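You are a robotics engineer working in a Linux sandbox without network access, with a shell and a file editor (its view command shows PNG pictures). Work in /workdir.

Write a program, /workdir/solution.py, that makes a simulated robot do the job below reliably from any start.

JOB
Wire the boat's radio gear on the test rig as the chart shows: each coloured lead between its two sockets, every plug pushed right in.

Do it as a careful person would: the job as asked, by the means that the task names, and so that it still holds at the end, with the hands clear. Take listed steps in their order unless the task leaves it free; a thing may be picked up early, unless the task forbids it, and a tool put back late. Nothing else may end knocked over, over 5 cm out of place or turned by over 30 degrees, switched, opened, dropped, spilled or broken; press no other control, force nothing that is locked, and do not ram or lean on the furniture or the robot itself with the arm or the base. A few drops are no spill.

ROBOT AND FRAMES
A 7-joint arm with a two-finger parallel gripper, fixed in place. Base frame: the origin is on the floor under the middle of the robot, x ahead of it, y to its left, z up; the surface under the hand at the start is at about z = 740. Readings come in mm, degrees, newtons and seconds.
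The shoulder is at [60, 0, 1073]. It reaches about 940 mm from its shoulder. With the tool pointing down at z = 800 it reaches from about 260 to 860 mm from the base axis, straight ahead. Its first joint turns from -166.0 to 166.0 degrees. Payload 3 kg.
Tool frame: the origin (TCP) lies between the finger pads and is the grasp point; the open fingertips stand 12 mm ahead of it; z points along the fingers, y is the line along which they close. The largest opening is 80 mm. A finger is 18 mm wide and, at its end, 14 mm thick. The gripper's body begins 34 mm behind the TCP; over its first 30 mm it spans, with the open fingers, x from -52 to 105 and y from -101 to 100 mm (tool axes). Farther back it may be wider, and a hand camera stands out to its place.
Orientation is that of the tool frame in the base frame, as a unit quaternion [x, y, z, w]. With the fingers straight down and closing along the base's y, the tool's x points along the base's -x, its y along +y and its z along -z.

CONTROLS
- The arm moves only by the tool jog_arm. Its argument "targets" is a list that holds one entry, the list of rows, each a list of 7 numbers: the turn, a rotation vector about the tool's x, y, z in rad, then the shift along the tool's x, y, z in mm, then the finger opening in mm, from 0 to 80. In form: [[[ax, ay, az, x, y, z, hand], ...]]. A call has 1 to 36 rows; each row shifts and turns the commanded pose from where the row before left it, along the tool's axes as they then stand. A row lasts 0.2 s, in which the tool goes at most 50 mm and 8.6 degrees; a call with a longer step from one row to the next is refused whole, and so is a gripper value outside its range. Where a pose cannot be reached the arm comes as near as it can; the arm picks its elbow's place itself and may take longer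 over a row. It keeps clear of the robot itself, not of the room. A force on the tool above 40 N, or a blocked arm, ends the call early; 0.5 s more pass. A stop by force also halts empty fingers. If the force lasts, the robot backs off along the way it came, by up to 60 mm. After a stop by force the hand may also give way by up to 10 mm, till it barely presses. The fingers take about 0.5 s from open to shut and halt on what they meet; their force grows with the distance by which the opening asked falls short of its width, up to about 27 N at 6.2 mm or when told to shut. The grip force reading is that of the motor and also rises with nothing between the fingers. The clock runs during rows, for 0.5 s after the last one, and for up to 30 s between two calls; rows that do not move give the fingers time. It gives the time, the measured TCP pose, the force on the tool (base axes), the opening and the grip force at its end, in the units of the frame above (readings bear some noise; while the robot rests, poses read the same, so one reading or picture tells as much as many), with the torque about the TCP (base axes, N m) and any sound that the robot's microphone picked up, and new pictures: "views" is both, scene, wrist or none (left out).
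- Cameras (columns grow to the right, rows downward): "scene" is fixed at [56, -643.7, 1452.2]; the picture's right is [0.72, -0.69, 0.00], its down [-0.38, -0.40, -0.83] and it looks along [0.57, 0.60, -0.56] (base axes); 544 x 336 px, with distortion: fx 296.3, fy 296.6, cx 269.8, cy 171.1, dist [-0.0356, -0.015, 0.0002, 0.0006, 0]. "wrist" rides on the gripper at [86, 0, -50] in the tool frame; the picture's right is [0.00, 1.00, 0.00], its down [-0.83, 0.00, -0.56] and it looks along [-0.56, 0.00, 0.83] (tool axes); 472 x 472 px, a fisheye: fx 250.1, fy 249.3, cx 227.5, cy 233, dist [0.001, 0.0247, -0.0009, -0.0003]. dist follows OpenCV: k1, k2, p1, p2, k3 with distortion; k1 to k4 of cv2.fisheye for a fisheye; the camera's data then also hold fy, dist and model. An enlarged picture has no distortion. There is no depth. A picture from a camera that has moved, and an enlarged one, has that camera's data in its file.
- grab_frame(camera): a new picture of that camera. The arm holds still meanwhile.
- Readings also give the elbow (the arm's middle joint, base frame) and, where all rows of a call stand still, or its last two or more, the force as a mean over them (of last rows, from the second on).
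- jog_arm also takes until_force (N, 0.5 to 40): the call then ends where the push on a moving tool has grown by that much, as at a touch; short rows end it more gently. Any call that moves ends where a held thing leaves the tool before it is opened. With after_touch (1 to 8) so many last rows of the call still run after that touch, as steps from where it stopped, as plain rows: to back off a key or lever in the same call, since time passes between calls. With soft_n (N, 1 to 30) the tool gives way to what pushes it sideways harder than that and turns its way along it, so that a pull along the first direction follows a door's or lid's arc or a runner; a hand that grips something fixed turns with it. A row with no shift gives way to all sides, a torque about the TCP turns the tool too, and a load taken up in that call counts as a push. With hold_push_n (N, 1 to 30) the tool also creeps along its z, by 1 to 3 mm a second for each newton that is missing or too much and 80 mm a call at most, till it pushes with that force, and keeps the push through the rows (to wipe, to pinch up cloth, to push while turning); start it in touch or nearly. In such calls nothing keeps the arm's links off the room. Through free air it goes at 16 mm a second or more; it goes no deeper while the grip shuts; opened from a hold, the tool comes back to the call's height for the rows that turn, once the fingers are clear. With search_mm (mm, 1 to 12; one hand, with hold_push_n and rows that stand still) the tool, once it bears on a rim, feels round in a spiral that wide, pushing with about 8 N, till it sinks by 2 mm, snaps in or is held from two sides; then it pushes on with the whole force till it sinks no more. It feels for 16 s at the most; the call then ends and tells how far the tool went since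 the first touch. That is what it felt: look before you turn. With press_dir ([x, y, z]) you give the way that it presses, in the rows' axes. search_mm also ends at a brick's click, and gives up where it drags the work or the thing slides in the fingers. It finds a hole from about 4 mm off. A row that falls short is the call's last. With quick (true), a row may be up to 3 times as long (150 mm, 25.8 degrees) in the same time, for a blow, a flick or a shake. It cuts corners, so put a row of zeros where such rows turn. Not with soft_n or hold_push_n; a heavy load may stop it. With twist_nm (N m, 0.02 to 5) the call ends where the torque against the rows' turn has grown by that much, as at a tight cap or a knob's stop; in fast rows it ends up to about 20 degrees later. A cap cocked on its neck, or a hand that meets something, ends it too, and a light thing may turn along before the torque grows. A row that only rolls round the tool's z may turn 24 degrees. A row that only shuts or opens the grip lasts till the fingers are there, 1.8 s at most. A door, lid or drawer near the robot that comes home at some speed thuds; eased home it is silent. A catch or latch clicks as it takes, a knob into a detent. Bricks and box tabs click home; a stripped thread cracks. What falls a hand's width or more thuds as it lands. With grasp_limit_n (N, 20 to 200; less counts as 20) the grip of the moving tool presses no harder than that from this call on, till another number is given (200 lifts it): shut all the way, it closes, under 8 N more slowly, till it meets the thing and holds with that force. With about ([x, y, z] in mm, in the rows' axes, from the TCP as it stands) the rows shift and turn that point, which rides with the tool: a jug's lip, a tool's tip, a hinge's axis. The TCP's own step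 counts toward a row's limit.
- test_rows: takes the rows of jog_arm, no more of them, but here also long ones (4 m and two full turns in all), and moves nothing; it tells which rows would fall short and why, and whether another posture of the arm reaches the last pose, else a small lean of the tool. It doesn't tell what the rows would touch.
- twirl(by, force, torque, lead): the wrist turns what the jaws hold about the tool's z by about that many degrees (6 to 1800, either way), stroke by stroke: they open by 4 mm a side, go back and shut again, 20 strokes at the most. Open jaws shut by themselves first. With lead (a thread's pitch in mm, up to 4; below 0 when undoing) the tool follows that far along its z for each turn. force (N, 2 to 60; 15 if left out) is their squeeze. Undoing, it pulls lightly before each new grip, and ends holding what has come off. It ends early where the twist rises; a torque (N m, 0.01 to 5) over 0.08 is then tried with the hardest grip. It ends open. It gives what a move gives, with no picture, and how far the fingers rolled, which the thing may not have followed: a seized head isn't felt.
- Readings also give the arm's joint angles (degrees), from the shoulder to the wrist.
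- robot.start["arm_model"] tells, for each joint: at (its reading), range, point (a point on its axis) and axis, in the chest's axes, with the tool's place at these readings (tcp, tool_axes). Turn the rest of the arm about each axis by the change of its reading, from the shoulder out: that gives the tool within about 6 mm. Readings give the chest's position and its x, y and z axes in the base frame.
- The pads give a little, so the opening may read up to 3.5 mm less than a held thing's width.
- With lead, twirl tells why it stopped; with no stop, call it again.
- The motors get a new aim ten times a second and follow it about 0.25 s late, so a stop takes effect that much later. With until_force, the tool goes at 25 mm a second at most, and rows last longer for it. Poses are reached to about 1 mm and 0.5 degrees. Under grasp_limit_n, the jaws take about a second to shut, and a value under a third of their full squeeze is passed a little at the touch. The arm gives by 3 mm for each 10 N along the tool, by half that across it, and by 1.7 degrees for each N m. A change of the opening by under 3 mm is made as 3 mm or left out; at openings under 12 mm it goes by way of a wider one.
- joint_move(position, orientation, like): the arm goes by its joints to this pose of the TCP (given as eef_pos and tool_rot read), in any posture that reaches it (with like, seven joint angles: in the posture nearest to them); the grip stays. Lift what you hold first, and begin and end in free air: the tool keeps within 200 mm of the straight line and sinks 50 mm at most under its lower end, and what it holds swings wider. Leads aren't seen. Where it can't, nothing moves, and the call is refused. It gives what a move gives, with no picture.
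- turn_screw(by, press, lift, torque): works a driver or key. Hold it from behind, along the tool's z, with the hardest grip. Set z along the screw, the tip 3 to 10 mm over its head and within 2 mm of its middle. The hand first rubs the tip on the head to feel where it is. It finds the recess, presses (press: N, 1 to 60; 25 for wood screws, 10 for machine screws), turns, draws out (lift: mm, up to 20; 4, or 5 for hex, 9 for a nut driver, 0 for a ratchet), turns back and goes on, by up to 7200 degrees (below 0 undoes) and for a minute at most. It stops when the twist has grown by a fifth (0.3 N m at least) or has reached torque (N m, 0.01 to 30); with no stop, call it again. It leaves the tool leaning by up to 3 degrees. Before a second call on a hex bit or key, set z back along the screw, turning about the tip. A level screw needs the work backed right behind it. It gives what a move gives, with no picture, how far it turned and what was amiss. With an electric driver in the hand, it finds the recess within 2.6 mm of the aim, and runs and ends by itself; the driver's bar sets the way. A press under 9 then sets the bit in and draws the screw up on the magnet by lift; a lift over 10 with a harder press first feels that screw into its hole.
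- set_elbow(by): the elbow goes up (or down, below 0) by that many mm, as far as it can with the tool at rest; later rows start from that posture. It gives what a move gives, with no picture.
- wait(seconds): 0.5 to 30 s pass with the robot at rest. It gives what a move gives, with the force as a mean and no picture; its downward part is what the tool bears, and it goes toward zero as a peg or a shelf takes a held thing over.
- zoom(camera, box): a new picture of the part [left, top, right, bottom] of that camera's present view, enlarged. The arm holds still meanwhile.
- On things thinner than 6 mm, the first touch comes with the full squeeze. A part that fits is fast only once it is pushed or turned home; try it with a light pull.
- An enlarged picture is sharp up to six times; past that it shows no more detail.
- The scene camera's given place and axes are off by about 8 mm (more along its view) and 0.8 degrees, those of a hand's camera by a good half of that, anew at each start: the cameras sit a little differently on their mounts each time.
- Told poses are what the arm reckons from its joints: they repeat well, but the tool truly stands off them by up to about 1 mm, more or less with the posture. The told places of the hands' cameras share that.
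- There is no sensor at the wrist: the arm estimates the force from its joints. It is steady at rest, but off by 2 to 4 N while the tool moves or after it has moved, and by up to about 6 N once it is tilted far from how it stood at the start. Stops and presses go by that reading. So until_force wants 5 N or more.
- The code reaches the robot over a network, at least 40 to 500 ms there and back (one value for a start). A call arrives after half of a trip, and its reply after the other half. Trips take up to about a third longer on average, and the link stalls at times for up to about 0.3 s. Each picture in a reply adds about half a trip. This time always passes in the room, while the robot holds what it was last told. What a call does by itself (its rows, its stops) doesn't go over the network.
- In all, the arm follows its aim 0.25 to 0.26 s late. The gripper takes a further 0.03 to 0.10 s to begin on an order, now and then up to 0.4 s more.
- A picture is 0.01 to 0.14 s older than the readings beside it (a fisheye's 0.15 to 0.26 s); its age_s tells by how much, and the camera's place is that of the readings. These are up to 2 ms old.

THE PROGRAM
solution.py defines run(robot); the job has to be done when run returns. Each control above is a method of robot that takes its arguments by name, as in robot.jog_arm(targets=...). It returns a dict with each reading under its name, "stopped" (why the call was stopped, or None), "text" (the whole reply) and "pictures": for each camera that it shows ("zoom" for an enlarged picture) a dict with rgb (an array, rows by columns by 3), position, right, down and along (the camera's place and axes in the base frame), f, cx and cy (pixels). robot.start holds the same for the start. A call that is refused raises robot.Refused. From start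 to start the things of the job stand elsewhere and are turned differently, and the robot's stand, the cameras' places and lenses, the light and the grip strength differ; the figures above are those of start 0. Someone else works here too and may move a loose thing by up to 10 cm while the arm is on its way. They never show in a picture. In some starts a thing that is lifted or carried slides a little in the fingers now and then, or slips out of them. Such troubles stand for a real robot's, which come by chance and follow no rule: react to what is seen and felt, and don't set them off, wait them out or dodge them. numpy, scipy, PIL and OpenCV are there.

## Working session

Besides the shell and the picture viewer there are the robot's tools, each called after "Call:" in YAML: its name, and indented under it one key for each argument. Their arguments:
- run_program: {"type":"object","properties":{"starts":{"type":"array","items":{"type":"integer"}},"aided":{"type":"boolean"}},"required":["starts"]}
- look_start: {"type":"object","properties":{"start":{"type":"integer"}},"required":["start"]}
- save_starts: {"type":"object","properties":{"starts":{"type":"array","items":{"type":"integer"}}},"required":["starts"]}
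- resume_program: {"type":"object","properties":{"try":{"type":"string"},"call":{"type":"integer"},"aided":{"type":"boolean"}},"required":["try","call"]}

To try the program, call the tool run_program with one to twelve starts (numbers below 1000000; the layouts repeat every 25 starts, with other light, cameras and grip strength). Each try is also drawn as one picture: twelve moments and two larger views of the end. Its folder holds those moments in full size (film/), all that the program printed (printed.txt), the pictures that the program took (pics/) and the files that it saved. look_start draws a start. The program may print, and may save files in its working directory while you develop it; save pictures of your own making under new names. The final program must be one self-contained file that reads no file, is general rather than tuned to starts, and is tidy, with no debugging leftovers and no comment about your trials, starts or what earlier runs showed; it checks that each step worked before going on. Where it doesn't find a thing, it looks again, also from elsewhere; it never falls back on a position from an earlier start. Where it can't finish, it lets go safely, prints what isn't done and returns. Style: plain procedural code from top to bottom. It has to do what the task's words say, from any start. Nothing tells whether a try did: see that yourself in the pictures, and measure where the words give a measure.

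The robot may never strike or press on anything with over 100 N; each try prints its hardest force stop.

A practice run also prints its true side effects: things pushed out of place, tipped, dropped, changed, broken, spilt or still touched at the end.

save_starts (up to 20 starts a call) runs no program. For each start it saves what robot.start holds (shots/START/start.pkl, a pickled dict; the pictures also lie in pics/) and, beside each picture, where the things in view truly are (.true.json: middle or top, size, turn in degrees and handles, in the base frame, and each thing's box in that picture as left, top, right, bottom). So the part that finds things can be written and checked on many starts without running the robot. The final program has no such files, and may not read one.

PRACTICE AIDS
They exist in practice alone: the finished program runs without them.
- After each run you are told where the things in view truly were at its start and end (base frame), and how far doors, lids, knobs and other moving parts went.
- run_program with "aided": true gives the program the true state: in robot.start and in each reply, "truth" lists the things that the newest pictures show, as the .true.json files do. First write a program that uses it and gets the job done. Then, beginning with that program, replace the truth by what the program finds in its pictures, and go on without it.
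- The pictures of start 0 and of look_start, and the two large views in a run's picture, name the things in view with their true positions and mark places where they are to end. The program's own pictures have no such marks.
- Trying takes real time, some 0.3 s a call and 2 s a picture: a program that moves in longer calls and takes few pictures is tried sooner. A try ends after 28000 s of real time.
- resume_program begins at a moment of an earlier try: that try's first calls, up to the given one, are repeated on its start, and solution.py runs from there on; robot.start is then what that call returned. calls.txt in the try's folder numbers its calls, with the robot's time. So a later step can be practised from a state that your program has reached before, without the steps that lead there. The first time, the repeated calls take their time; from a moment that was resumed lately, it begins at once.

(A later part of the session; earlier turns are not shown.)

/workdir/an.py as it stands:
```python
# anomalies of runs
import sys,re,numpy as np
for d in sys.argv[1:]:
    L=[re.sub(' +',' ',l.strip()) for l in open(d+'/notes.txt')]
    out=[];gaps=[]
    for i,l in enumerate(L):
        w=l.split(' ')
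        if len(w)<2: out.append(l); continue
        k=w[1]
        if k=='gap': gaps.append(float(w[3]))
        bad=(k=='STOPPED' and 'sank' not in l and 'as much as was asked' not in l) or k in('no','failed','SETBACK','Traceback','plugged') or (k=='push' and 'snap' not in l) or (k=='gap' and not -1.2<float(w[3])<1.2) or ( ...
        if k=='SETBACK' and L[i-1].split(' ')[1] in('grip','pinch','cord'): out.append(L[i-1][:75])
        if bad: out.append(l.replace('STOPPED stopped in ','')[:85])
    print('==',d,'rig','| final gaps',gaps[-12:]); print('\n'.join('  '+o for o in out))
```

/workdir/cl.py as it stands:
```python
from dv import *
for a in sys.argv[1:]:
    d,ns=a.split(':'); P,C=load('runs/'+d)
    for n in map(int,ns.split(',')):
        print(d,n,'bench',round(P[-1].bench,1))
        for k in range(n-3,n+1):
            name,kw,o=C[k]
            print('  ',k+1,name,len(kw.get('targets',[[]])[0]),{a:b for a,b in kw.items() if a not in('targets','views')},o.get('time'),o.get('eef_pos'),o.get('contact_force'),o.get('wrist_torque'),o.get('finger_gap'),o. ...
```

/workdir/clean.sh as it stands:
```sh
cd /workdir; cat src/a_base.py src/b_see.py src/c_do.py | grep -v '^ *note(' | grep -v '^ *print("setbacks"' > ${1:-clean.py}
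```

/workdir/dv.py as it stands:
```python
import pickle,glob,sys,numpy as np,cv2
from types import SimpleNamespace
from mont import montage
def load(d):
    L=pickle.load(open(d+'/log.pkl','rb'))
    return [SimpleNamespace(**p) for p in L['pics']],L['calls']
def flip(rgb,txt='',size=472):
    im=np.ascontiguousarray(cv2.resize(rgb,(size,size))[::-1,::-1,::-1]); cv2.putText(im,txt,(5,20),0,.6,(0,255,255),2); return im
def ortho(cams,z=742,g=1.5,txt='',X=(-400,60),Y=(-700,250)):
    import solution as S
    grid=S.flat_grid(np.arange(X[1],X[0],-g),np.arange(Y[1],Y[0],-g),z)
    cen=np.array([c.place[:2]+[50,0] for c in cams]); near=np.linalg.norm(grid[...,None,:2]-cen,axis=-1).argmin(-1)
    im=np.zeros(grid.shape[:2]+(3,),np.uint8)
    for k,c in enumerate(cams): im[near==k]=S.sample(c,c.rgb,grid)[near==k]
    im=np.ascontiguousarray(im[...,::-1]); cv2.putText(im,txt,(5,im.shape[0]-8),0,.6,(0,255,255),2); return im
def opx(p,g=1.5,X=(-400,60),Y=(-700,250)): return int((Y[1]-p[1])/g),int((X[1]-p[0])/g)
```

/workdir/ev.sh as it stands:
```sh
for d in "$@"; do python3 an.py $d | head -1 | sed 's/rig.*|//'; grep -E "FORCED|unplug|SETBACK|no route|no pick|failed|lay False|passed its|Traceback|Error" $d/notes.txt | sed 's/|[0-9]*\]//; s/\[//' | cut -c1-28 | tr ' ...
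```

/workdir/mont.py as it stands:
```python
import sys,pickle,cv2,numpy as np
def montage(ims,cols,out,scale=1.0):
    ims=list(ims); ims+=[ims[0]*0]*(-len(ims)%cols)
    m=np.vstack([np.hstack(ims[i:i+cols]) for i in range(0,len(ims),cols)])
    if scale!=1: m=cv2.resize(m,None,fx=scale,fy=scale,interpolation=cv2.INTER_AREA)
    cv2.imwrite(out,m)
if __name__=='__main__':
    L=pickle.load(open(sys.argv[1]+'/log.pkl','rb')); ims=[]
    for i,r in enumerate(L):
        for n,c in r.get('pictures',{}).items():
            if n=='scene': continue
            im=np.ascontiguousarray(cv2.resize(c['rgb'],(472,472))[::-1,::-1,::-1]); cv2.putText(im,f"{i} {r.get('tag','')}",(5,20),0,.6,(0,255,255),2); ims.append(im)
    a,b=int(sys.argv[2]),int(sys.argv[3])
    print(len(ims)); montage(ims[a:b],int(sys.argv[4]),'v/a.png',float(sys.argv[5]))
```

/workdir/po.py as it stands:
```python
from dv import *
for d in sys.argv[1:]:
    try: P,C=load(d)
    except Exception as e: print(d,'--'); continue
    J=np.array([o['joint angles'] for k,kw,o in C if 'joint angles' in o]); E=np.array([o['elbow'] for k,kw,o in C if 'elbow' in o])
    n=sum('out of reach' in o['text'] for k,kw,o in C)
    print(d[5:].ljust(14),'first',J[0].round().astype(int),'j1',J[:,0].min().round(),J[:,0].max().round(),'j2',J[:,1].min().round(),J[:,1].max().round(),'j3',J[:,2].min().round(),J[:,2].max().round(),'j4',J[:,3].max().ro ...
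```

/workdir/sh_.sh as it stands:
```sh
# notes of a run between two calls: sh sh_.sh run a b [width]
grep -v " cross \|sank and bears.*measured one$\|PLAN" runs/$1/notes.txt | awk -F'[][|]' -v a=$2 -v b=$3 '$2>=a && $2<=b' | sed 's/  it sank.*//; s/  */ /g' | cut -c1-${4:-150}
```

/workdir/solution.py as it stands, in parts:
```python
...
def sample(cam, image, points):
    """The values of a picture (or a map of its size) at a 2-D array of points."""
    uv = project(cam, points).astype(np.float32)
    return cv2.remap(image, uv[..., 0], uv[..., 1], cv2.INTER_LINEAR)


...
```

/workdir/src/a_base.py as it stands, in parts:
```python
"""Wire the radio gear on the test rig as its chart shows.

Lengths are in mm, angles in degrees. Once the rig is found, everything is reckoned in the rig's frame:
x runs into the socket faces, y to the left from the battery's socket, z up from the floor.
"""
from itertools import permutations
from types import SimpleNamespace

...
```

Call:
run_program:
  starts: [201,204,205,208,209,212,213,214,215,216,217,224]

```text
start 201: the program ran to its end; ended at 1076 s after 443 calls; force stops 0; side effects: none; picture: runs/030_start201/film.png
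truly, at the start (base frame, mm): red lead middle [515.0, 214.0, 743.0]; red plug middle [599.0, 240.0, 746.0], turned -90.0 degrees; red plug middle [599.0, 188.0, 746.0], turned -90.0 degrees; yellow lead middle [548.0, 302.0, 743.0]; yellow plug middle [629.0, 334.0, 746.0], turned -86.0 degrees; yellow plug middle [633.0, 282.0, 746.0], turned -86.0 degrees; white lead middle [534.0, 1.0, 743.0]; white plug middle [620.0, 17.0, 746.0], turned -96.0 degrees; white plug middle [614.0, -34.0, 746.0], turned -96.0 degrees; orange lead middle [597.0, 115.0, 743.0]; orange plug middle [676.0, 153.0, 746.0], turned -82.0 degrees; orange plug middle [683.0, 101.0, 746.0], turned -82.0 degrees; blue lead middle [603.0, -310.0, 744.0]; blue plug middle [690.0, -304.0, 747.0], turned -102.0 degrees; blue plug middle [678.0, -354.0, 746.0], turned -103.0 degrees; green lead middle [635.0, -249.0, 743.0]
truly, at the end (base frame, mm): red lead middle [655.0, 147.0, 752.0]; red plug middle [732.0, 218.0, 763.0], turned -90.0 degrees; red plug middle [732.0, 78.0, 763.0], turned -90.0 degrees; yellow lead middle [651.0, 92.0, 752.0]; yellow plug middle [732.0, 42.0, 763.0], turned -90.0 degrees; white lead middle [651.0, -44.0, 752.0]; white plug middle [732.0, 6.0, 763.0], turned -90.0 degrees; white plug middle [732.0, -92.0, 763.0], turned -90.0 degrees; orange lead middle [659.0, -138.0, 754.0]; orange plug middle [732.0, -56.0, 763.0], turned -90.0 degrees; orange plug middle [732.0, -222.0, 763.0], turned -90.0 degrees; blue lead middle [657.0, -204.0, 752.0]; blue plug middle [732.0, -128.0, 763.0], turned -90.0 degrees; blue plug middle [731.0, -277.0, 764.0], turned -89.0 degrees; green lead middle [660.0, -248.0, 751.0]; green plug middle [732.0, -164.0, 763.0],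 turned -90.0 degrees
setbacks 1 moves 8

start 204: the program ran to its end; ended at 1069 s after 406 calls; force stops 0; side effects: none; picture: runs/030_start204/film.png
truly, at the start (base frame, mm): red lead middle [240.0, 694.0, 743.0]; red plug middle [288.0, 767.0, 746.0], turned -50.0 degrees; red plug middle [321.0, 727.0, 746.0], turned -50.0 degrees; yellow lead middle [145.0, 793.0, 743.0]; yellow plug middle [216.0, 845.0, 746.0], turned -71.0 degrees; yellow plug middle [233.0, 796.0, 746.0], turned -71.0 degrees; white lead middle [387.0, 471.0, 744.0]; white plug middle [417.0, 553.0, 747.0], turned -37.0 degrees; white plug middle [458.0, 522.0, 746.0], turned -37.0 degrees; orange lead middle [414.0, 537.0, 743.0]; orange plug middle [427.0, 623.0, 746.0], turned -27.0 degrees; orange plug middle [474.0, 600.0, 746.0], turned -27.0 degrees; blue lead middle [486.0, 315.0, 743.0]; blue plug middle [512.0, 398.0, 746.0], turned -35.0 degrees; blue plug middle [555.0, 369.0, 746.0], turned -35.0 degrees; green lead middle [546.0, 396.0, 743.0]
truly, at the end (base frame, mm): red lead middle [323.0, 673.0, 753.0]; red plug middle [328.0, 777.0, 764.0], turned -45.0 degrees; red plug middle [427.0, 678.0, 763.0], turned -44.0 degrees; yellow lead middle [359.0, 633.0, 752.0]; yellow plug middle [379.0, 727.0, 763.0], turned -45.0 degrees; yellow plug middle [452.0, 653.0, 763.0], turned -45.0 degrees; white lead middle [455.0, 536.0, 753.0]; white plug middle [478.0, 628.0, 763.0], turned -45.0 degrees; white plug middle [547.0, 558.0, 763.0], turned -45.0 degrees; orange lead middle [529.0, 474.0, 753.0]; orange plug middle [522.0, 584.0, 763.0], turned -45.0 degrees; orange plug middle [639.0, 466.0, 763.0], turned -45.0 degrees; blue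 lead middle [572.0, 427.0, 752.0]; blue plug middle [572.0, 533.0, 763.0], turned -45.0 degrees; blue plug middle [677.0, 428.0, 763.0], turned -45.0 degrees; green lead middle [609.0, 394.0, 753.0]
setbacks 0 moves 7

start 205: the program ran to its end; ended at 1046 s after 411 calls; force stops 0; side effects: none; picture: runs/030_start205/film.png
truly, at the start (base frame, mm): red lead middle [587.0, 220.0, 743.0]; red plug middle [654.0, 277.0, 746.0], turned -66.0 degrees; red plug middle [675.0, 229.0, 746.0], turned -66.0 degrees; yellow lead middle [645.0, 360.0, 743.0]; yellow plug middle [724.0, 397.0, 746.0], turned -83.0 degrees; yellow plug middle [731.0, 345.0, 746.0], turned -83.0 degrees; white lead middle [548.0, 29.0, 743.0]; white plug middle [633.0, 50.0, 746.0], turned -93.0 degrees; white plug middle [630.0, -2.0, 746.0], turned -93.0 degrees; orange lead middle [620.0, 113.0, 743.0]; orange plug middle [704.0, 139.0, 746.0], turned -91.0 degrees; orange plug middle [703.0, 87.0, 746.0], turned -91.0 degrees; blue lead middle [495.0, -302.0, 743.0]; blue plug middle [556.0, -240.0, 746.0], turned -62.0 degrees; blue plug middle [581.0, -285.0, 746.0], turned -62.0 degrees; green lead middle [588.0, -64.0, 743.0]
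truly, at the end (base frame, mm): red lead middle [655.0, 197.0, 753.0]; red plug middle [732.0, 268.0, 764.0], turned -90.0 degrees; red plug middle [731.0, 128.0, 764.0], turned -90.0 degrees; yellow lead middle [651.0, 143.0, 753.0]; yellow plug middle [732.0, 196.0, 764.0], turned -90.0 degrees; yellow plug middle [732.0, 92.0, 764.0], turned -90.0 degrees; white lead middle [651.0, 6.0, 753.0]; white plug middle [731.0, 56.0, 764.0], turned -90.0 degrees; white plug middle [731.0, -42.0, 764.0], turned -90.0 degrees; orange lead middle [659.0, -88.0, 753.0]; orange plug middle [731.0, -6.0, 764.0], turned -90.0 degrees; orange plug middle [731.0, -172.0, 764.0], turned -90.0 degrees; blue lead middle [656.0, -153.0, 752.0]; blue plug middle [731.0, -78.0, 764.0], turned -90.0 degrees; blue plug middle [731.0, -226.0, 764.0], turned -90.0 degrees; green lead middle [659.0, -197.0, 754.0]
setbacks 0 moves 7

start 208: the program ran to its end; ended at 938 s after 391 calls; force stops 0; side effects: none; picture: runs/030_start208/film.png
truly, at the start (base frame, mm): red lead middle [573.0, 310.0, 743.0]; red plug middle [660.0, 324.0, 746.0], turned -98.0 degrees; red plug middle [653.0, 272.0, 746.0], turned -98.0 degrees; yellow lead middle [653.0, 368.0, 743.0]; yellow plug middle [708.0, 431.0, 746.0], turned -52.0 degrees; yellow plug middle [740.0, 390.0, 746.0], turned -52.0 degrees; white lead middle [621.0, 66.0, 743.0]; white plug middle [701.0, 101.0, 746.0], turned -84.0 degrees; white plug middle [707.0, 49.0, 746.0], turned -84.0 degrees; orange lead middle [631.0, 200.0, 743.0]; orange plug middle [716.0, 222.0, 746.0], turned -93.0 degrees; orange plug middle [714.0, 170.0, 746.0], turned -93.0 degrees; blue lead middle [530.0, -260.0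, 743.0]; blue plug middle [607.0, -219.0, 746.0], turned -79.0 degrees; blue plug middle [617.0, -270.0, 746.0], turned -79.0 degrees; green lead middle [581.0, -77.0, 743.0]
truly, at the end (base frame, mm): red lead middle [654.0, 248.0, 754.0]; red plug middle [732.0, 318.0, 763.0], turned -90.0 degrees; red plug middle [732.0, 178.0, 763.0], turned -90.0 degrees; yellow lead middle [652.0, 200.0, 752.0]; yellow plug middle [732.0, 246.0, 763.0], turned -90.0 degrees; yellow plug middle [732.0, 142.0, 763.0], turned -90.0 degrees; white lead middle [651.0, 53.0, 751.0]; white plug middle [732.0, 106.0, 763.0], turned -89.0 degrees; white plug middle [732.0, 8.0, 763.0], turned -90.0 degrees; orange lead middle [659.0, -38.0, 755.0]; orange plug middle [732.0, 44.0, 763.0], turned -90.0 degrees; orange plug middle [732.0, -122.0, 763.0], turned -90.0 degrees; blue lead middle [656.0, -102.0, 752.0]; blue plug middle [731.0, -28.0, 764.0], turned -90.0 degrees; green lead middle [659.0, -148.0, 752.0]; green plug middle [732.0, -64.0, 763.0], turned -90.0 degrees
setbacks 0 moves 6

start 209: the program ran to its end; ended at 983 s after 402 calls; force stops 0; side effects: none; picture: runs/030_start209/film.png
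truly, at the start (base frame, mm): red lead middle [242.0, 706.0, 743.0]; red plug middle [305.0, 767.0, 746.0], turned -63.0 degrees; red plug middle [329.0, 720.0, 746.0], turned -63.0 degrees; yellow lead middle [194.0, 712.0, 744.0]; yellow plug middle [202.0, 799.0, 746.0], turned -23.0 degrees; yellow plug middle [250.0, 779.0, 747.0], turned -23.0 degrees; white lead middle [440.0, 523.0, 743.0]; white plug middle [489.0, 595.0, 746.0], turned -52.0 degrees; white plug middle [521.0, 555.0, 746.0], turned -51.0 degrees; orange lead middle [262.0, 557.0, 743.0]; orange plug middle [311.0, 630.0, 746.0], turned -51.0 degrees; orange plug middle [343.0, 589.0, 746.0], turned -51.0 degrees; blue lead middle [682.0, 287.0, 743.0]; blue plug middle [698.0, 373.0, 746.0], turned -28.0 degrees; blue plug middle [744.0, 349.0, 746.0], turned -28.0 degrees; green lead middle [532.0, 360.0, 743.0]
truly, at the end (base frame, mm): red lead middle [324.0, 673.0, 753.0]; red plug middle [328.0, 777.0, 764.0], turned -45.0 degrees; red plug middle [427.0, 678.0, 764.0], turned -45.0 degrees; yellow lead middle [359.0, 633.0, 752.0]; yellow plug middle [379.0, 727.0, 764.0], turned -45.0 degrees; yellow plug middle [452.0, 653.0, 763.0], turned -45.0 degrees; white lead middle [458.0, 533.0, 752.0]; white plug middle [478.0, 628.0, 763.0], turned -45.0 degrees; white plug middle [547.0, 558.0, 764.0], turned -45.0 degrees; orange lead middle [529.0, 473.0, 758.0]; orange plug middle [521.0, 584.0, 764.0], turned -45.0 degrees; orange plug middle [639.0, 466.0, 763.0], turned -45.0 degrees; blue lead middle [571.0, 428.0, 753.0]; blue plug middle [572.0, 533.0, 764.0], turned -45.0 degrees; blue plug middle [677.0, 428.0, 764.0], turned -45.0 degrees; green lead middle [606.0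, 396.0, 752.0]
setbacks 0 moves 7

start 212: the program ran to its end; ended at 997 s after 419 calls; force stops 0; side effects: none; picture: runs/030_start212/film.png
truly, at the start (base frame, mm): red lead middle [579.0, 285.0, 743.0]; red plug middle [665.0, 275.0, 746.0], turned -114.0 degrees; red plug middle [644.0, 227.0, 746.0], turned -114.0 degrees; yellow lead middle [590.0, 378.0, 743.0]; yellow plug middle [677.0, 377.0, 746.0], turned -108.0 degrees; yellow plug middle [661.0, 328.0, 746.0], turned -108.0 degrees; white lead middle [608.0, 24.0, 743.0]; white plug middle [692.0, 47.0, 746.0], turned -92.0 degrees; white plug middle [691.0, -5.0, 746.0], turned -92.0 degrees; orange lead middle [633.0, 186.0, 743.0]; orange plug middle [719.0, 170.0, 746.0], turned -119.0 degrees; orange plug middle [694.0, 124.0, 746.0], turned -119.0 degrees; blue lead middle [634.0, -286.0, 743.0]; blue plug middle [717.0, -259.0, 746.0], turned -90.0 degrees; blue plug middle [717.0, -311.0, 746.0], turned -90.0 degrees; green lead middle [578.0, -176.0, 743.0]
truly, at the end (base frame, mm): red lead middle [655.0, 198.0, 752.0]; red plug middle [732.0, 268.0, 763.0], turned -90.0 degrees; red plug middle [732.0, 128.0, 763.0], turned -90.0 degrees; yellow lead middle [651.0, 143.0, 753.0]; yellow plug middle [732.0, 92.0, 763.0], turned -90.0 degrees; white lead middle [651.0, 6.0, 752.0]; white plug middle [732.0, 56.0, 763.0], turned -90.0 degrees; white plug middle [732.0, -42.0, 763.0], turned -90.0 degrees; orange lead middle [658.0, -89.0, 757.0]; orange plug middle [732.0, -6.0, 763.0], turned -90.0 degrees; blue lead middle [657.0, -151.0, 752.0]; blue plug middle [732.0, -78.0, 763.0], turned -90.0 degrees; green lead middle [659.0, -198.0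, 752.0]; green plug middle [732.0, -114.0, 763.0], turned -90.0 degrees; green plug middle [732.0, -280.0, 763.0], turned -90.0 degrees
setbacks 0 moves 7

start 213: the program ran to its end; ended at 1039 s after 425 calls; force stops 0; side effects: none; picture: runs/030_start213/film.png
truly, at the start (base frame, mm): red lead middle [532.0, 229.0, 743.0]; red plug middle [619.0, 219.0, 746.0], turned -113.0 degrees; red plug middle [598.0, 171.0, 746.0], turned -113.0 degrees; yellow lead middle [512.0, 385.0, 743.0]; yellow plug middle [599.0, 373.0, 746.0], turned -116.0 degrees; yellow plug middle [576.0, 326.0, 746.0], turned -116.0 degrees; white lead middle [532.0, -31.0, 743.0]; white plug middle [620.0, -26.0, 746.0], turned -104.0 degrees; white plug middle [607.0, -77.0, 746.0], turned -104.0 degrees; orange lead middle [627.0, 97.0, 743.0]; orange plug middle [689.0, 160.0, 746.0], turned -62.0 degrees; orange plug middle [713.0, 113.0, 746.0], turned -62.0 degrees; blue lead middle [558.0, -246.0, 743.0]; blue plug middle [645.0, -247.0, 746.0], turned -108.0 degrees; blue plug middle [630.0, -296.0, 746.0], turned -108.0 degrees; green lead middle [492.0, -159.0, 743.0]
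truly, at the end (base frame, mm): red lead middle [655.0, 197.0, 752.0]; red plug middle [732.0, 268.0, 763.0], turned -90.0 degrees; red plug middle [732.0, 128.0, 763.0], turned -90.0 degrees; yellow lead middle [651.0, 144.0, 754.0]; yellow plug middle [732.0, 196.0, 763.0], turned -90.0 degrees; yellow plug middle [732.0, 92.0, 763.0], turned -90.0 degrees; white lead middle [651.0, 7.0, 752.0]; white plug middle [732.0, 56.0, 763.0], turned -90.0 degrees; white plug middle [732.0, -42.0, 763.0], turned -90.0 degrees; orange lead middle [659.0, -88.0, 755.0]; orange plug middle [732.0, -6.0, 763.0], turned -90.0 degrees; orange plug middle [732.0, -172.0, 764.0], turned -90.0 degrees; blue lead middle [657.0, -153.0, 752.0]; blue plug middle [732.0, -78.0, 763.0], turned -90.0 degrees; blue plug middle [732.0, -226.0, 763.0], turned -90.0 degrees; green lead middle [658.0, -196.0, 758.0]
setbacks 0 moves 8

start 214: the program ran to its end; ended at 933 s after 384 calls; force stops 0; side effects: none; picture: runs/030_start214/film.png
truly, at the start (base frame, mm): red lead middle [538.0, 307.0, 743.0]; red plug middle [623.0, 327.0, 746.0], turned -94.0 degrees; red plug middle [619.0, 275.0, 746.0], turned -94.0 degrees; yellow lead middle [647.0, 434.0, 743.0]; yellow plug middle [734.0, 425.0, 746.0], turned -114.0 degrees; yellow plug middle [713.0, 378.0, 746.0], turned -114.0 degrees; white lead middle [628.0, 99.0, 743.0]; white plug middle [707.0, 137.0, 746.0], turned -81.0 degrees; white plug middle [715.0, 86.0, 746.0], turned -81.0 degrees; orange lead middle [590.0, 294.0, 744.0]; orange plug middle [677.0, 275.0, 746.0], turned -126.0 degrees; orange plug middle [647.0, 233.0, 746.0], turned -126.0 degrees; blue lead middle [522.0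, -41.0, 743.0]; blue plug middle [609.0, -35.0, 746.0], turned -103.0 degrees; blue plug middle [597.0, -86.0, 746.0], turned -103.0 degrees; green lead middle [595.0, -40.0, 744.0]
truly, at the end (base frame, mm): red lead middle [655.0, 297.0, 752.0]; red plug middle [732.0, 368.0, 763.0], turned -90.0 degrees; red plug middle [732.0, 228.0, 763.0], turned -90.0 degrees; yellow lead middle [651.0, 244.0, 752.0]; yellow plug middle [732.0, 296.0, 763.0], turned -90.0 degrees; yellow plug middle [732.0, 192.0, 763.0], turned -90.0 degrees; white lead middle [651.0, 106.0, 752.0]; white plug middle [732.0, 156.0, 763.0], turned -90.0 degrees; white plug middle [731.0, 58.0, 764.0], turned -90.0 degrees; orange lead middle [658.0, 7.0, 758.0]; orange plug middle [732.0, 93.0, 763.0], turned -89.0 degrees; blue lead middle [657.0, -54.0, 752.0]; blue plug middle [732.0, 22.0, 763.0], turned -90.0 degrees; blue plug middle [731.0, -127.0, 763.0], turned -89.0 degrees; green lead middle [659.0, -94.0, 753.0]; green plug middle [732.0, -14.0, 763.0], turned -90.0 degrees
setbacks 0 moves 6

start 215: the program ran to its end; ended at 1147 s after 447 calls; force stops 0; side effects: none; picture: runs/030_start215/film.png
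truly, at the start (base frame, mm): red lead middle [563.0, 405.0, 743.0]; red plug middle [644.0, 438.0, 746.0], turned -85.0 degrees; red plug middle [648.0, 386.0, 746.0], turned -85.0 degrees; yellow lead middle [662.0, 495.0, 743.0]; yellow plug middle [747.0, 474.0, 746.0], turned -122.0 degrees; yellow plug middle [720.0, 429.0, 746.0], turned -122.0 degrees; white lead middle [573.0, 187.0, 743.0]; white plug middle [642.0, 242.0, 747.0], turned -68.0 degrees; white plug middle [661.0, 194.0, 746.0], turned -68.0 degrees; orange lead middle [632.0, 248.0, 743.0]; orange plug middle [711.0, 288.0, 746.0], turned -80.0 degrees; orange plug middle [719.0, 237.0, 746.0], turned -80.0 degrees; blue lead middle [551.0, -194.0, 743.0]; blue plug middle [602.0, -123.0, 746.0], turned -53.0 degrees; blue plug middle [633.0, -165.0, 746.0], turned -53.0 degrees; green lead middle [622.0, 4.0, 743.0]
truly, at the end (base frame, mm): red lead middle [654.0, 347.0, 757.0]; red plug middle [731.0, 418.0, 764.0], turned -90.0 degrees; red plug middle [731.0, 278.0, 764.0], turned -90.0 degrees; yellow lead middle [650.0, 293.0, 759.0]; yellow plug middle [731.0, 242.0, 764.0], turned -90.0 degrees; white lead middle [650.0, 156.0, 754.0]; white plug middle [731.0, 206.0, 764.0], turned -90.0 degrees; white plug middle [732.0, 108.0, 763.0], turned -90.0 degrees; orange lead middle [658.0, 62.0, 757.0]; orange plug middle [731.0, 144.0, 764.0], turned -90.0 degrees; blue lead middle [656.0, -2.0, 752.0]; blue plug middle [731.0, 72.0, 763.0], turned -90.0 degrees; green lead middle [659.0, -46.0, 755.0]; green plug middle [732.0, 36.0, 764.0], turned -90.0 degrees; green plug middle [731.0, -130.0, 764.0], turned -90.0 degrees
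setbacks 0 moves 8

start 216: the program ran to its end; ended at 1014 s after 427 calls; force stops 0; side effects: none; picture: runs/030_start216/film.png
truly, at the start (base frame, mm): red lead middle [526.0, 248.0, 744.0]; red plug middle [602.0, 291.0, 746.0], turned -76.0 degrees; red plug middle [614.0, 240.0, 747.0], turned -79.0 degrees; yellow lead middle [663.0, 367.0, 743.0]; yellow plug middle [751.0, 371.0, 746.0], turned -105.0 degrees; yellow plug middle [737.0, 320.0, 746.0], turned -105.0 degrees; white lead middle [610.0, 76.0, 743.0]; white plug middle [697.0, 79.0, 746.0], turned -105.0 degrees; white plug middle [684.0, 29.0, 746.0], turned -105.0 degrees; orange lead middle [552.0, 189.0, 743.0]; orange plug middle [639.0, 176.0, 746.0], turned -116.0 degrees; orange plug middle [616.0, 129.0, 746.0], turned -116.0 degrees; blue lead middle [533.0, -200.0, 744.0]; blue plug middle [620.0, -190.0, 747.0], turned -98.0 degrees; blue plug middle [609.0, -237.0, 746.0], turned -99.0 degrees; green lead middle [534.0, -149.0, 743.0]
truly, at the end (base frame, mm): red lead middle [654.0, 198.0, 757.0]; red plug middle [731.0, 268.0, 763.0], turned -90.0 degrees; red plug middle [732.0, 128.0, 764.0], turned -90.0 degrees; yellow lead middle [651.0, 144.0, 752.0]; yellow plug middle [732.0, 92.0, 763.0], turned -90.0 degrees; white lead middle [651.0, 2.0, 753.0]; white plug middle [731.0, 56.0, 764.0], turned -90.0 degrees; white plug middle [732.0, -42.0, 763.0], turned -89.0 degrees; orange lead middle [658.0, -88.0, 758.0]; orange plug middle [732.0, -6.0, 763.0], turned -90.0 degrees; orange plug middle [732.0, -172.0, 764.0], turned -90.0 degrees; blue lead middle [656.0, -153.0, 756.0]; blue plug middle [732.0, -78.0, 764.0], turned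 -90.0 degrees; blue plug middle [732.0, -226.0, 763.0], turned -90.0 degrees; green lead middle [658.0, -198.0, 755.0]; green plug middle [731.0, -114.0, 764.0], turned -90.0 degrees
setbacks 0 moves 8

start 217: the program ran to its end; ended at 1183 s after 469 calls; force stops 0; side effects: none; picture: runs/030_start217/film.png
truly, at the start (base frame, mm): red lead middle [285.0, 476.0, 743.0]; red plug middle [318.0, 557.0, 746.0], turned -39.0 degrees; red plug middle [359.0, 525.0, 746.0], turned -39.0 degrees; yellow lead middle [232.0, 687.0, 743.0]; yellow plug middle [285.0, 757.0, 746.0], turned -55.0 degrees; yellow plug middle [315.0, 715.0, 746.0], turned -55.0 degrees; white lead middle [477.0, 438.0, 743.0]; white plug middle [538.0, 501.0, 746.0], turned -61.0 degrees; white plug middle [563.0, 455.0, 746.0], turned -61.0 degrees; orange lead middle [338.0, 615.0, 743.0]; orange plug middle [402.0, 674.0, 746.0], turned -65.0 degrees; orange plug middle [424.0, 627.0, 746.0], turned -65.0 degrees; blue lead middle [683.0, 253.0, 743.0]; blue plug middle [740.0, 318.0, 746.0], turned -58.0 degrees; blue plug middle [767.0, 274.0, 746.0], turned -58.0 degrees; green lead middle [599.0, 324.0, 743.0]
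truly, at the end (base frame, mm): red lead middle [393.0, 603.0, 752.0]; red plug middle [398.0, 707.0, 763.0], turned -45.0 degrees; red plug middle [497.0, 608.0, 763.0], turned -45.0 degrees; yellow lead middle [429.0, 563.0, 752.0]; yellow plug middle [449.0, 656.0, 763.0], turned -45.0 degrees; yellow plug middle [523.0, 583.0, 763.0], turned -45.0 degrees; white lead middle [526.0, 465.0, 752.0]; white plug middle [548.0, 557.0, 763.0], turned -45.0 degrees; white plug middle [618.0, 488.0, 763.0], turned -45.0 degrees; orange lead middle [599.0, 403.0, 756.0]; orange plug middle [592.0, 513.0, 763.0], turned -45.0 degrees; orange plug middle [710.0, 396.0, 763.0], turned -45.0 degrees; blue lead middle [642.0, 356.0, 754.0]; blue plug middle [643.0, 462.0, 763.0], turned -44.0 degrees; blue plug middle [748.0, 358.0, 763.0], turned -45.0 degrees; green lead middle [677.0, 326.0, 752.0]
setbacks 0 moves 7

start 224: the program ran to its end; ended at 1204 s after 417 calls; force stops 1, the hardest at 40 N; side effects: none; picture: runs/030_start224/film.png
truly, at the start (base frame, mm): red lead middle [537.0, 288.0, 743.0]; red plug middle [612.0, 333.0, 746.0], turned -75.0 degrees; red plug middle [625.0, 283.0, 746.0], turned -75.0 degrees; yellow lead middle [659.0, 468.0, 743.0]; yellow plug middle [743.0, 446.0, 746.0], turned -123.0 degrees; yellow plug middle [715.0, 402.0, 746.0], turned -123.0 degrees; white lead middle [556.0, 6.0, 743.0]; white plug middle [640.0, 28.0, 746.0], turned -92.0 degrees; white plug middle [638.0, -24.0, 746.0], turned -92.0 degrees; orange lead middle [629.0, 216.0, 743.0]; orange plug middle [715.0, 199.0, 746.0], turned -119.0 degrees; orange plug middle [690.0, 154.0, 746.0], turned -119.0 degrees; blue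 lead middle [516.0, -229.0, 743.0]; blue plug middle [602.0, -213.0, 746.0], turned -97.0 degrees; blue plug middle [595.0, -265.0, 746.0], turned -97.0 degrees; green lead middle [559.0, -73.0, 743.0]
truly, at the end (base frame, mm): red lead middle [655.0, 247.0, 753.0]; red plug middle [731.0, 318.0, 764.0], turned -90.0 degrees; red plug middle [732.0, 178.0, 763.0], turned -90.0 degrees; yellow lead middle [651.0, 194.0, 752.0]; yellow plug middle [732.0, 142.0, 763.0], turned -90.0 degrees; white lead middle [650.0, 56.0, 754.0]; white plug middle [732.0, 106.0, 763.0], turned -90.0 degrees; white plug middle [731.0, 8.0, 764.0], turned -90.0 degrees; orange lead middle [659.0, -39.0, 757.0]; orange plug middle [731.0, 44.0, 764.0], turned -90.0 degrees; orange plug middle [731.0, -123.0, 764.0], turned -89.0 degrees; blue lead middle [656.0, -103.0, 753.0]; blue plug middle [731.0, -28.0, 764.0], turned -90.0 degrees; blue plug middle [731.0, -176.0, 763.0], turned -90.0 degrees; green lead middle [659.0, -148.0, 752.0]; green plug middle [732.0, -64.0, 763.0], turned -90.0 degrees
setbacks 0 moves 8
```

```bash
cd /workdir; cp solution.py old/sol_030.py; sh ev.sh runs/030_* | grep -v '^$' | cut -c1-200; python3 po.py runs/030_* | awk '{print $1,$NF}' | tr '\n' ' '; echo; grep -B3 -A3 -E "STOPPED.*passed its limit" runs/030_start224/notes.txt | grep -v cross | cut -c1-200; cat > ch2.py <<'E'
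# chart as seen in the finder's front zoom, one per layout
from dv import *
import solution as S
got={}
for d in sorted(glob.glob('runs/02[679]_*')+glob.glob('runs/03*'),reverse=True):
    L=int(d.split('start')[1])%25
    if L in got: continue
    try: P,C=load(d)
    except Exception: continue
    k=[i for i,p in enumerate(P) if p.fisheye is not None]
    if not k or k[0]<3: continue
    im=P[k[0]-2].rgb[::-1,::-1,::-1]; h,w=im.shape[:2]
    im=cv2.resize(np.ascontiguousarray(im[:int(h*.42)]),(320,134),interpolation=cv2.INTER_AREA); cv2.putText(im,str(L),(2,130),0,.6,(0,0,255),2); got[L]=im
print(sorted(got)); montage([got[k] for k in sorted(got)],5,'v/a.png',1)
E
python3 ch2.py
```

```text
== runs/030_start201  final gaps [-0.1, 0.1, 0.2, 0.3, -0.1, 0.2, 0.3, 0.5, 0.1, 0.3, -0.8, 0.0]
320 failed True 12.5;323 S-red;
== runs/030_start204  final gaps [-0.1, 0.3, 0.4, 0.3, -0.1, 0.4, 0.0, 0.6, 0.3, 0.4, 0.3, 0.6]
== runs/030_start205  final gaps [0.9, 0.9, 0.9, 0.5, 0.1, 0.7, 0.4, 0.8, 0.5, 0.4, 0.4, 0.3]
== runs/030_start208  final gaps [0.0, 0.1, 0.3, 0.4, -0.4, 0.6, 0.6, 0.5, 0.6, 0.6, 0.6, 0.5]
== runs/030_start209  final gaps [-0.8, 0.1, -0.1, -0.1, 0.2, 0.2, 0.7, 0.4, 0.6, 0.3, 0.2, 0.3]
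== runs/030_start212  final gaps [1.2, 0.8, 0.5, 0.3, 0.5, 0.6, 0.4, 0.6, 0.5, 0.3, 0.3, -0.1]
== runs/030_start213  final gaps [0.3, 0.6, 0.3, 0.1, 0.3, 0.6, 0.4, 0.5, 0.6, 0.8, 0.4, 0.3]
== runs/030_start214  final gaps [-0.5, 0.2, 0.3, 0.2, -0.1, 0.6, 0.6, 0.4, 0.5, 0.4, 0.7, 0.5]
== runs/030_start215  final gaps [0.4, 0.3, 0.4, 0.7, 1.3, 0.8, 0.8, 0.6, 1.2, 0.8, 0.9, 0.7]
== runs/030_start216  final gaps [0.2, 0.3, 0.0, 0.5, -0.4, 0.5, 0.4, 0.0, 0.3, 0.1, 0.4, 0.3]
== runs/030_start217  final gaps [-0.1, 0.2, 0.0, 0.2, -0.3, 0.5, 0.7, 0.2, 0.3, 0.2, 0.3, -0.2]
== runs/030_start224  final gaps [0.4, 0.2, 0.3, 0.2, 0.5, 0.6, 0.5, 0.3, 0.5, 0.6, 0.9, 0.8]
110 STOPPED stopped in row 4;
030_start201 0 030_start204 0 030_start205 0 030_start208 0 030_start209 0 030_start212 0 030_start213 0 030_start214 1 030_start215 0 030_start216 0 030_start217 0 030_start224 0 
[103|52] SCENE [0, 2] y79(-1,129,-32|0.70)(-29,85,-33|0.70) w79(-103,-289,-1|0.76)(-104,-341,-2|0.78) o79(-207,-168,-17|0.75)(-199,-216,6|0.71) b79(-143,-531,-7|0.69)(-149,-582,-7|0.65) g79(-97,-394,-
[103|52] PLAN y2.8:y w2.3:gw o3.1:wg b3.8:wgb g3.5:wbg
[107|54] cord green 2 [-230. -366.  742.] 61 1.0 1.5 0.0
[110|54] STOPPED stopped in row 4: the force on the tool passed its limit at 40 N (the readings are from after the stop); the commanded pose is now the measured one
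[111|54] skim 0.3 0.3
[112|54] pinch [ 0.5 -0.2 -0.7] 2.4
[114|54] lay True 2.4 [-331. -430.  757.] 90
[0, 1, 2, 3, 4, 5, 6, 7, 8, 9, 10, 11, 12, 13, 14, 15, 16, 17, 18, 19, 20, 22, 23, 24]
```

View /workdir/v/a.png

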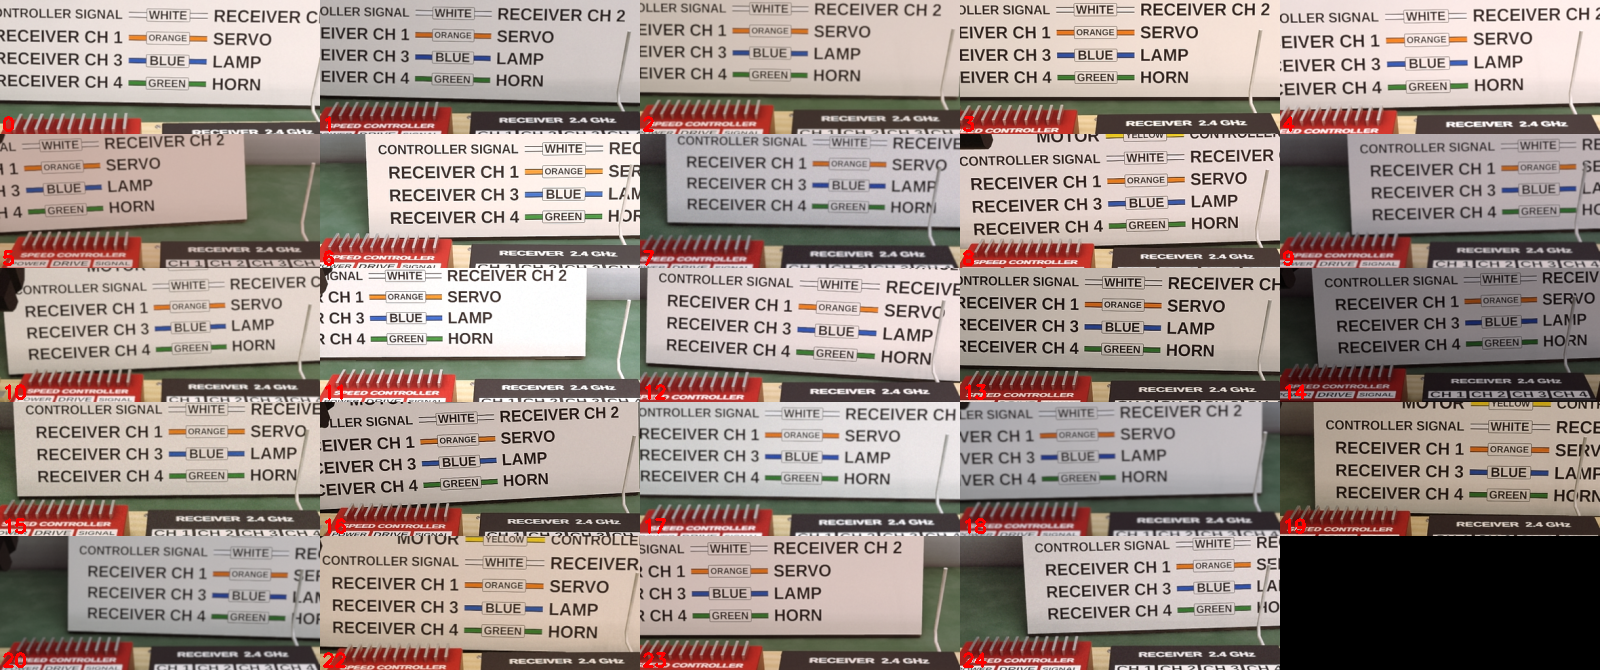

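```bash
cd /workdir; python3 cl.py 030_start224:110 | cut -c1-220; sh sh_.sh 030_start201 312 324 160 | grep -v cross; grep -h skim runs/030_*/notes.txt | awk '{print $4}' | sort -n | uniq -c | awk '{printf "%s:%s ",$2,$1}'; echo; cat > ch3.py <<'E'
from dv import *
got={}
for d in sorted(glob.glob('runs/02[679]_*')+glob.glob('runs/03*'),reverse=True):
    L=int(d.split('start')[1])%25
    if L in got: continue
    try: P,C=load(d)
    except Exception: continue
    k=[i for i,p in enumerate(P) if p.fisheye is not None]
    if len(k)<3 or k[0]<3: continue
    im=P[k[0]+2].rgb[::-1,::-1,::-1][20:110,120:450]
    im=np.ascontiguousarray(im); cv2.putText(im,str(L),(2,85),0,.6,(0,0,255),2); got[L]=im
print(sorted(got)); montage([got[k] for k in sorted(got)],4,'v/a.png',1)
E
python3 ch3.py
```

```text
030_start224 110 bench 740.0
   108 jog_arm 2 {} 304.4 [512.5, -49.5, 773.3] [2.4, -0.8, -2.5] [0.07, 0.3, 0.08] 18.1 0.1 None None
   109 jog_arm 9 {'until_force': 9} 307.1 [513.2, -49.3, 752.5] [0.8, 0.7, -1.6] [-0.2, 0.2, 0.0] 18.1 0.1 None None
   110 jog_arm 7 {'until_force': 9} 308.9 [513.2, -49.3, 752.3] [1.4, 0.8, -0.9] [-0.24, 0.16, 0.1] 18.1 0.1 None stopped in row 4: the force on the tool 
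   111 jog_arm 3 {} 310.5 [513.3, -49.3, 752.6] [1.4, 0.2, -1.5] [-0.14, 0.14, 0.13] 18.1 0.0 None None
[312|126] close red 2 [-0.6 0.1 0.9] [20. -1. 0.] 21 [0.77, 0.77, 0.74]
[315|126] grip False [ 0.2 -0.7 -0.4] 12.5 28.5 stretch 400 [ 20. -11. -0.]
[317|126] push [ 4.6 0.7 -2.9] 12.5 [3.7, 0.2, 2.4]
[318|126] push [ 3.8 0.8 -3.2] 12.5 None stretch 562
[320|126] failed True 12.5
[323|126] SETBACK red
0.3:2 0.4:1 0.5:1 0.7:3 0.8:10 0.9:13 1.0:18 1.1:17 1.2:16 1.3:3 1.4:3 
[0, 1, 2, 3, 4, 5, 6, 7, 8, 9, 10, 11, 12, 13, 14, 15, 16, 17, 18, 19, 20, 22, 23, 24]
```

View /workdir/v/a.png

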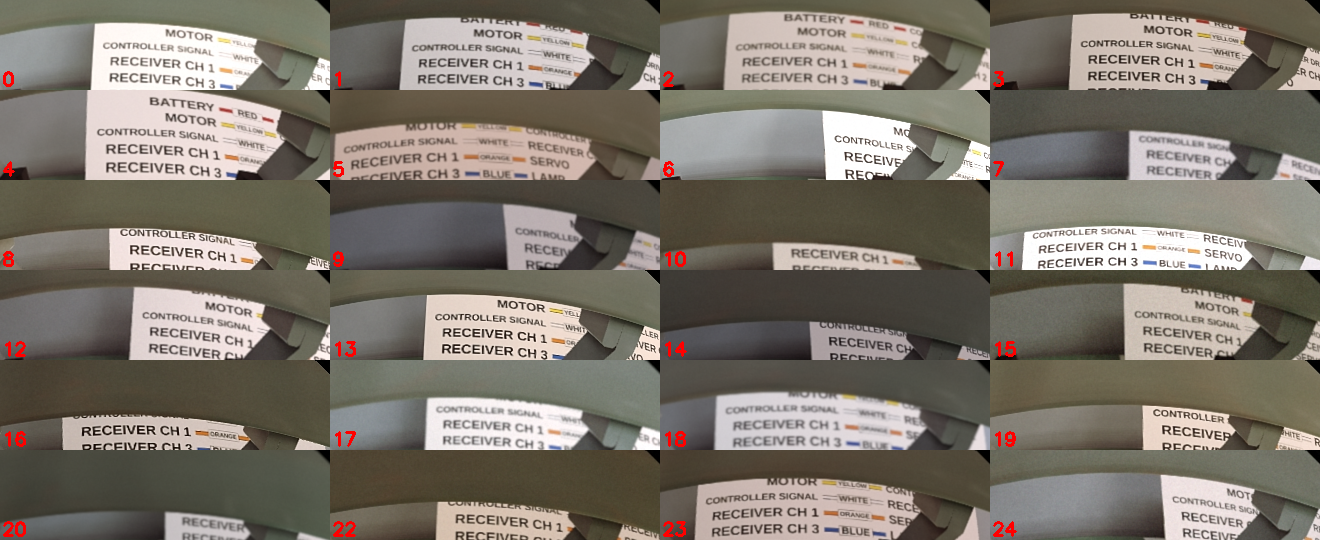

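```bash
cd /workdir; cat > ch4.py <<'E'
from dv import *
import solution as S
got={}
for d in sorted(glob.glob('runs/02[679]_*')+glob.glob('runs/03*'),reverse=True):
    L=int(d.split('start')[1])%25
    try: P,C=load(d)
    except Exception: continue
    k=[i for i,p in enumerate(P) if p.fisheye is not None]
    if not k or k[0]<3: continue
    o,F=P[-1].frame
    Z,Y=np.meshgrid(np.arange(1010,860,-1.5),np.arange(20,-580,-1.5),indexing='ij'); G=np.stack([170+0.15*(Z-760),Y,Z],-1)@F.T+o
    out=np.zeros(G.shape[:2]+(3,),np.uint8)
    for c in P[:k[0]-3]:
        o1,F1=c.frame; g=(G-o1)@F1
        im=S.sample(c,c.rgb,g); m=(im.min(2)>0)&(((g-c.place)@c.axes[:,2])>0)&(im.astype(int).sum(2)>out.astype(int).sum(2)+60); out[m]=im[m]
    sc=(out.min(2)>110).sum()
    if sc>got.get(L,(0,))[0]:
        im=np.ascontiguousarray(out[...,::-1]); cv2.putText(im,str(L),(2,95),0,.6,(0,0,255),2); got[L]=sc,im
montage([got[k][1] for k in sorted(got)],4,'v/a.png',1)
E
python3 ch4.py
```

```text
(no output)
```

View /workdir/v/a.png

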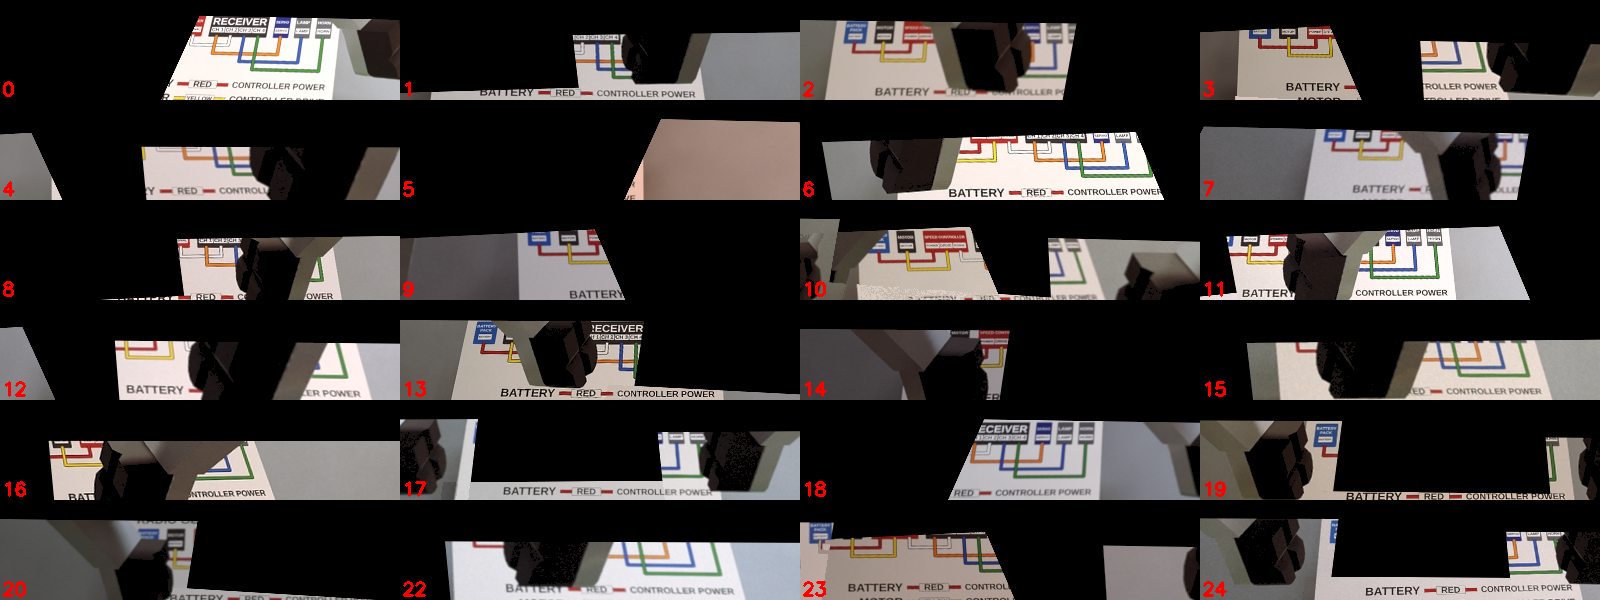

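```bash
cd /workdir; python3 - <<'E'
a=open('src/a_base.py').read()
a=a.replace('''"""Wire the radio gear on the test rig as its chart shows.

''','''"""Wire the radio gear on the test rig as its chart shows.

The hand camera finds the row of sockets and is calibrated on them. Then, over and over, the bench is surveyed and
one step is taken: a lead is laid out by its cord, or a plug is felt into its socket and pushed home. Each socket is
looked at closely once its plug is in, and again at the end.

''')
open('src/a_base.py','w').write(a)
E
sh clean.sh solution.py; awk 'length>120' solution.py; python3 -c "import solution"; grep -n "note\|open(\|pickle\|#" solution.py; sed -n '/^def square_arm/,/^def stretch/p;/^def measure_rig/,/^def new_job/p' solution.py; cp solution.py old/final_a.py; md5sum solution.py
```

```text
30:# ---------------------------------------------------------------- geometry
87:# ---------------------------------------------------------------- the arm
182:# ---------------------------------------------------------------- finding the rig
314:# ---------------------------------------------------------------- seeing leads
316:# Hue (degrees, from and to) and strength of each lead's tint against the bench, in log red/green and blue/green.
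500:# ---------------------------------------------------------------- room for the hand
503:# The rig's own shape, as blocks: x from and to, y from and to, height over the bench.
593:# ---------------------------------------------------------------- surveying the bench
686:# ---------------------------------------------------------------- plugging in
788:    # Plugged cords stand off the bench near their sockets, and a fingertip on one would lever its plug out.
891:# ---------------------------------------------------------------- laying a lead out by its cord
1046:# ---------------------------------------------------------------- choosing the next step
1053:    # The plug that opens the cord's loop goes first, so that the cord is never crossed over itself.
1111:# ---------------------------------------------------------------- the job
def square_arm(job):
    """The elbow drifts aside as the arm works, till joints are at their ends: bring it back, with the hand high up."""
    if abs(job.reading["joint angles"][2]) < 20:
        return
    heading = heading_of(job.aim[0] - shoulder(job))
    place = shoulder(job) * [1, 1, 0] + 470 * direction(heading) + (job.bench + 280) * UP
    move(job, shifted(job.aim, z=max(job.bench + 110 - job.aim[0][2], 0)), (place, tool_axes(heading)))
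    like = [float(wrap(heading + heading_of(job.frame[:, 0]))), 10, 0, 120, 0, 70, 0]
    try:
        job.reading = job.robot.joint_move(position=job.reading["eef_pos"], orientation=job.reading["tool_rot"],
                                           like=like)
    except job.robot.Refused:
        job.reading = job.robot.set_elbow(by=300)
    job.aim = tool_pose(job)


def stretch(job, pose):
def measure_rig(job):
    """See the sockets from several sides, and solve for the rig's place and the camera's mounting error."""
    square_arm(job)
    views = [view_from(job, (np.array([x, y, BENCH_Z + z]), tool_axes(yaw, pitch, roll)), opening=80)
             for x, y, z, yaw, pitch, roll in [(-120, -270, 110, -45, 0, 0), (-110, -100, 100, -10, 10, 12),
                                               (-70, -90, 70, 0, 15, 0), (-70, -270, 70, 0, 15, 0),
                                               (-90, -300, 110, 0, -15, 0), (-120, -300, 110, 45, 0, 0),
                                               (-110, -430, 110, 10, 10, -12), (-70, -440, 80, 0, 15, 0)]]

    def sockets(fit):
        return fit[:3] + np.outer(SOCKET_Y, turned(fit[3])[:, 1])

    def misfit(fit, seen):
        cams, places = [remounted(cam, fit[4:]) for cam in views], sockets(fit)
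        off = [(project(cams[v], places[k]) - pixel) * np.linalg.norm(places[k] - cams[v].place) / cams[v].focal / 0.3
               for v, k, pixel in seen]
        return np.r_[np.ravel(off), fit[4:7] / 4.0, fit[7:] / 0.5, (fit[2] - BENCH_Z - SOCKET_RISE) / 0.3]

    fit = np.r_[0, 0, BENCH_Z + SOCKET_RISE, np.zeros(7)]
    for reach in (22, 17, 8, 4):
        seen = [(v, k, find_ring(remounted(cam, fit[4:]), place, reach)) for v, cam in enumerate(views)
                for k, place in enumerate(sockets(fit)) if np.linalg.norm(place - cam.place) < 290]
        seen = [s for s in seen if s[2] is not None]
        result = least_squares(misfit, fit, args=(seen,), loss="soft_l1")
        fit = result.x
    if len(seen) < 20 or np.median(abs(result.fun)) > 1.5:
        return False
    job.mount, job.socket_z, job.bench = fit[4:], fit[2], fit[2] - SOCKET_RISE
    shift_frame(job, fit[:3] * [1, 1, 0], fit[3])
    return True


def new_job(robot):
c7a7412525718e26cef607ea744478f6  solution.py
```

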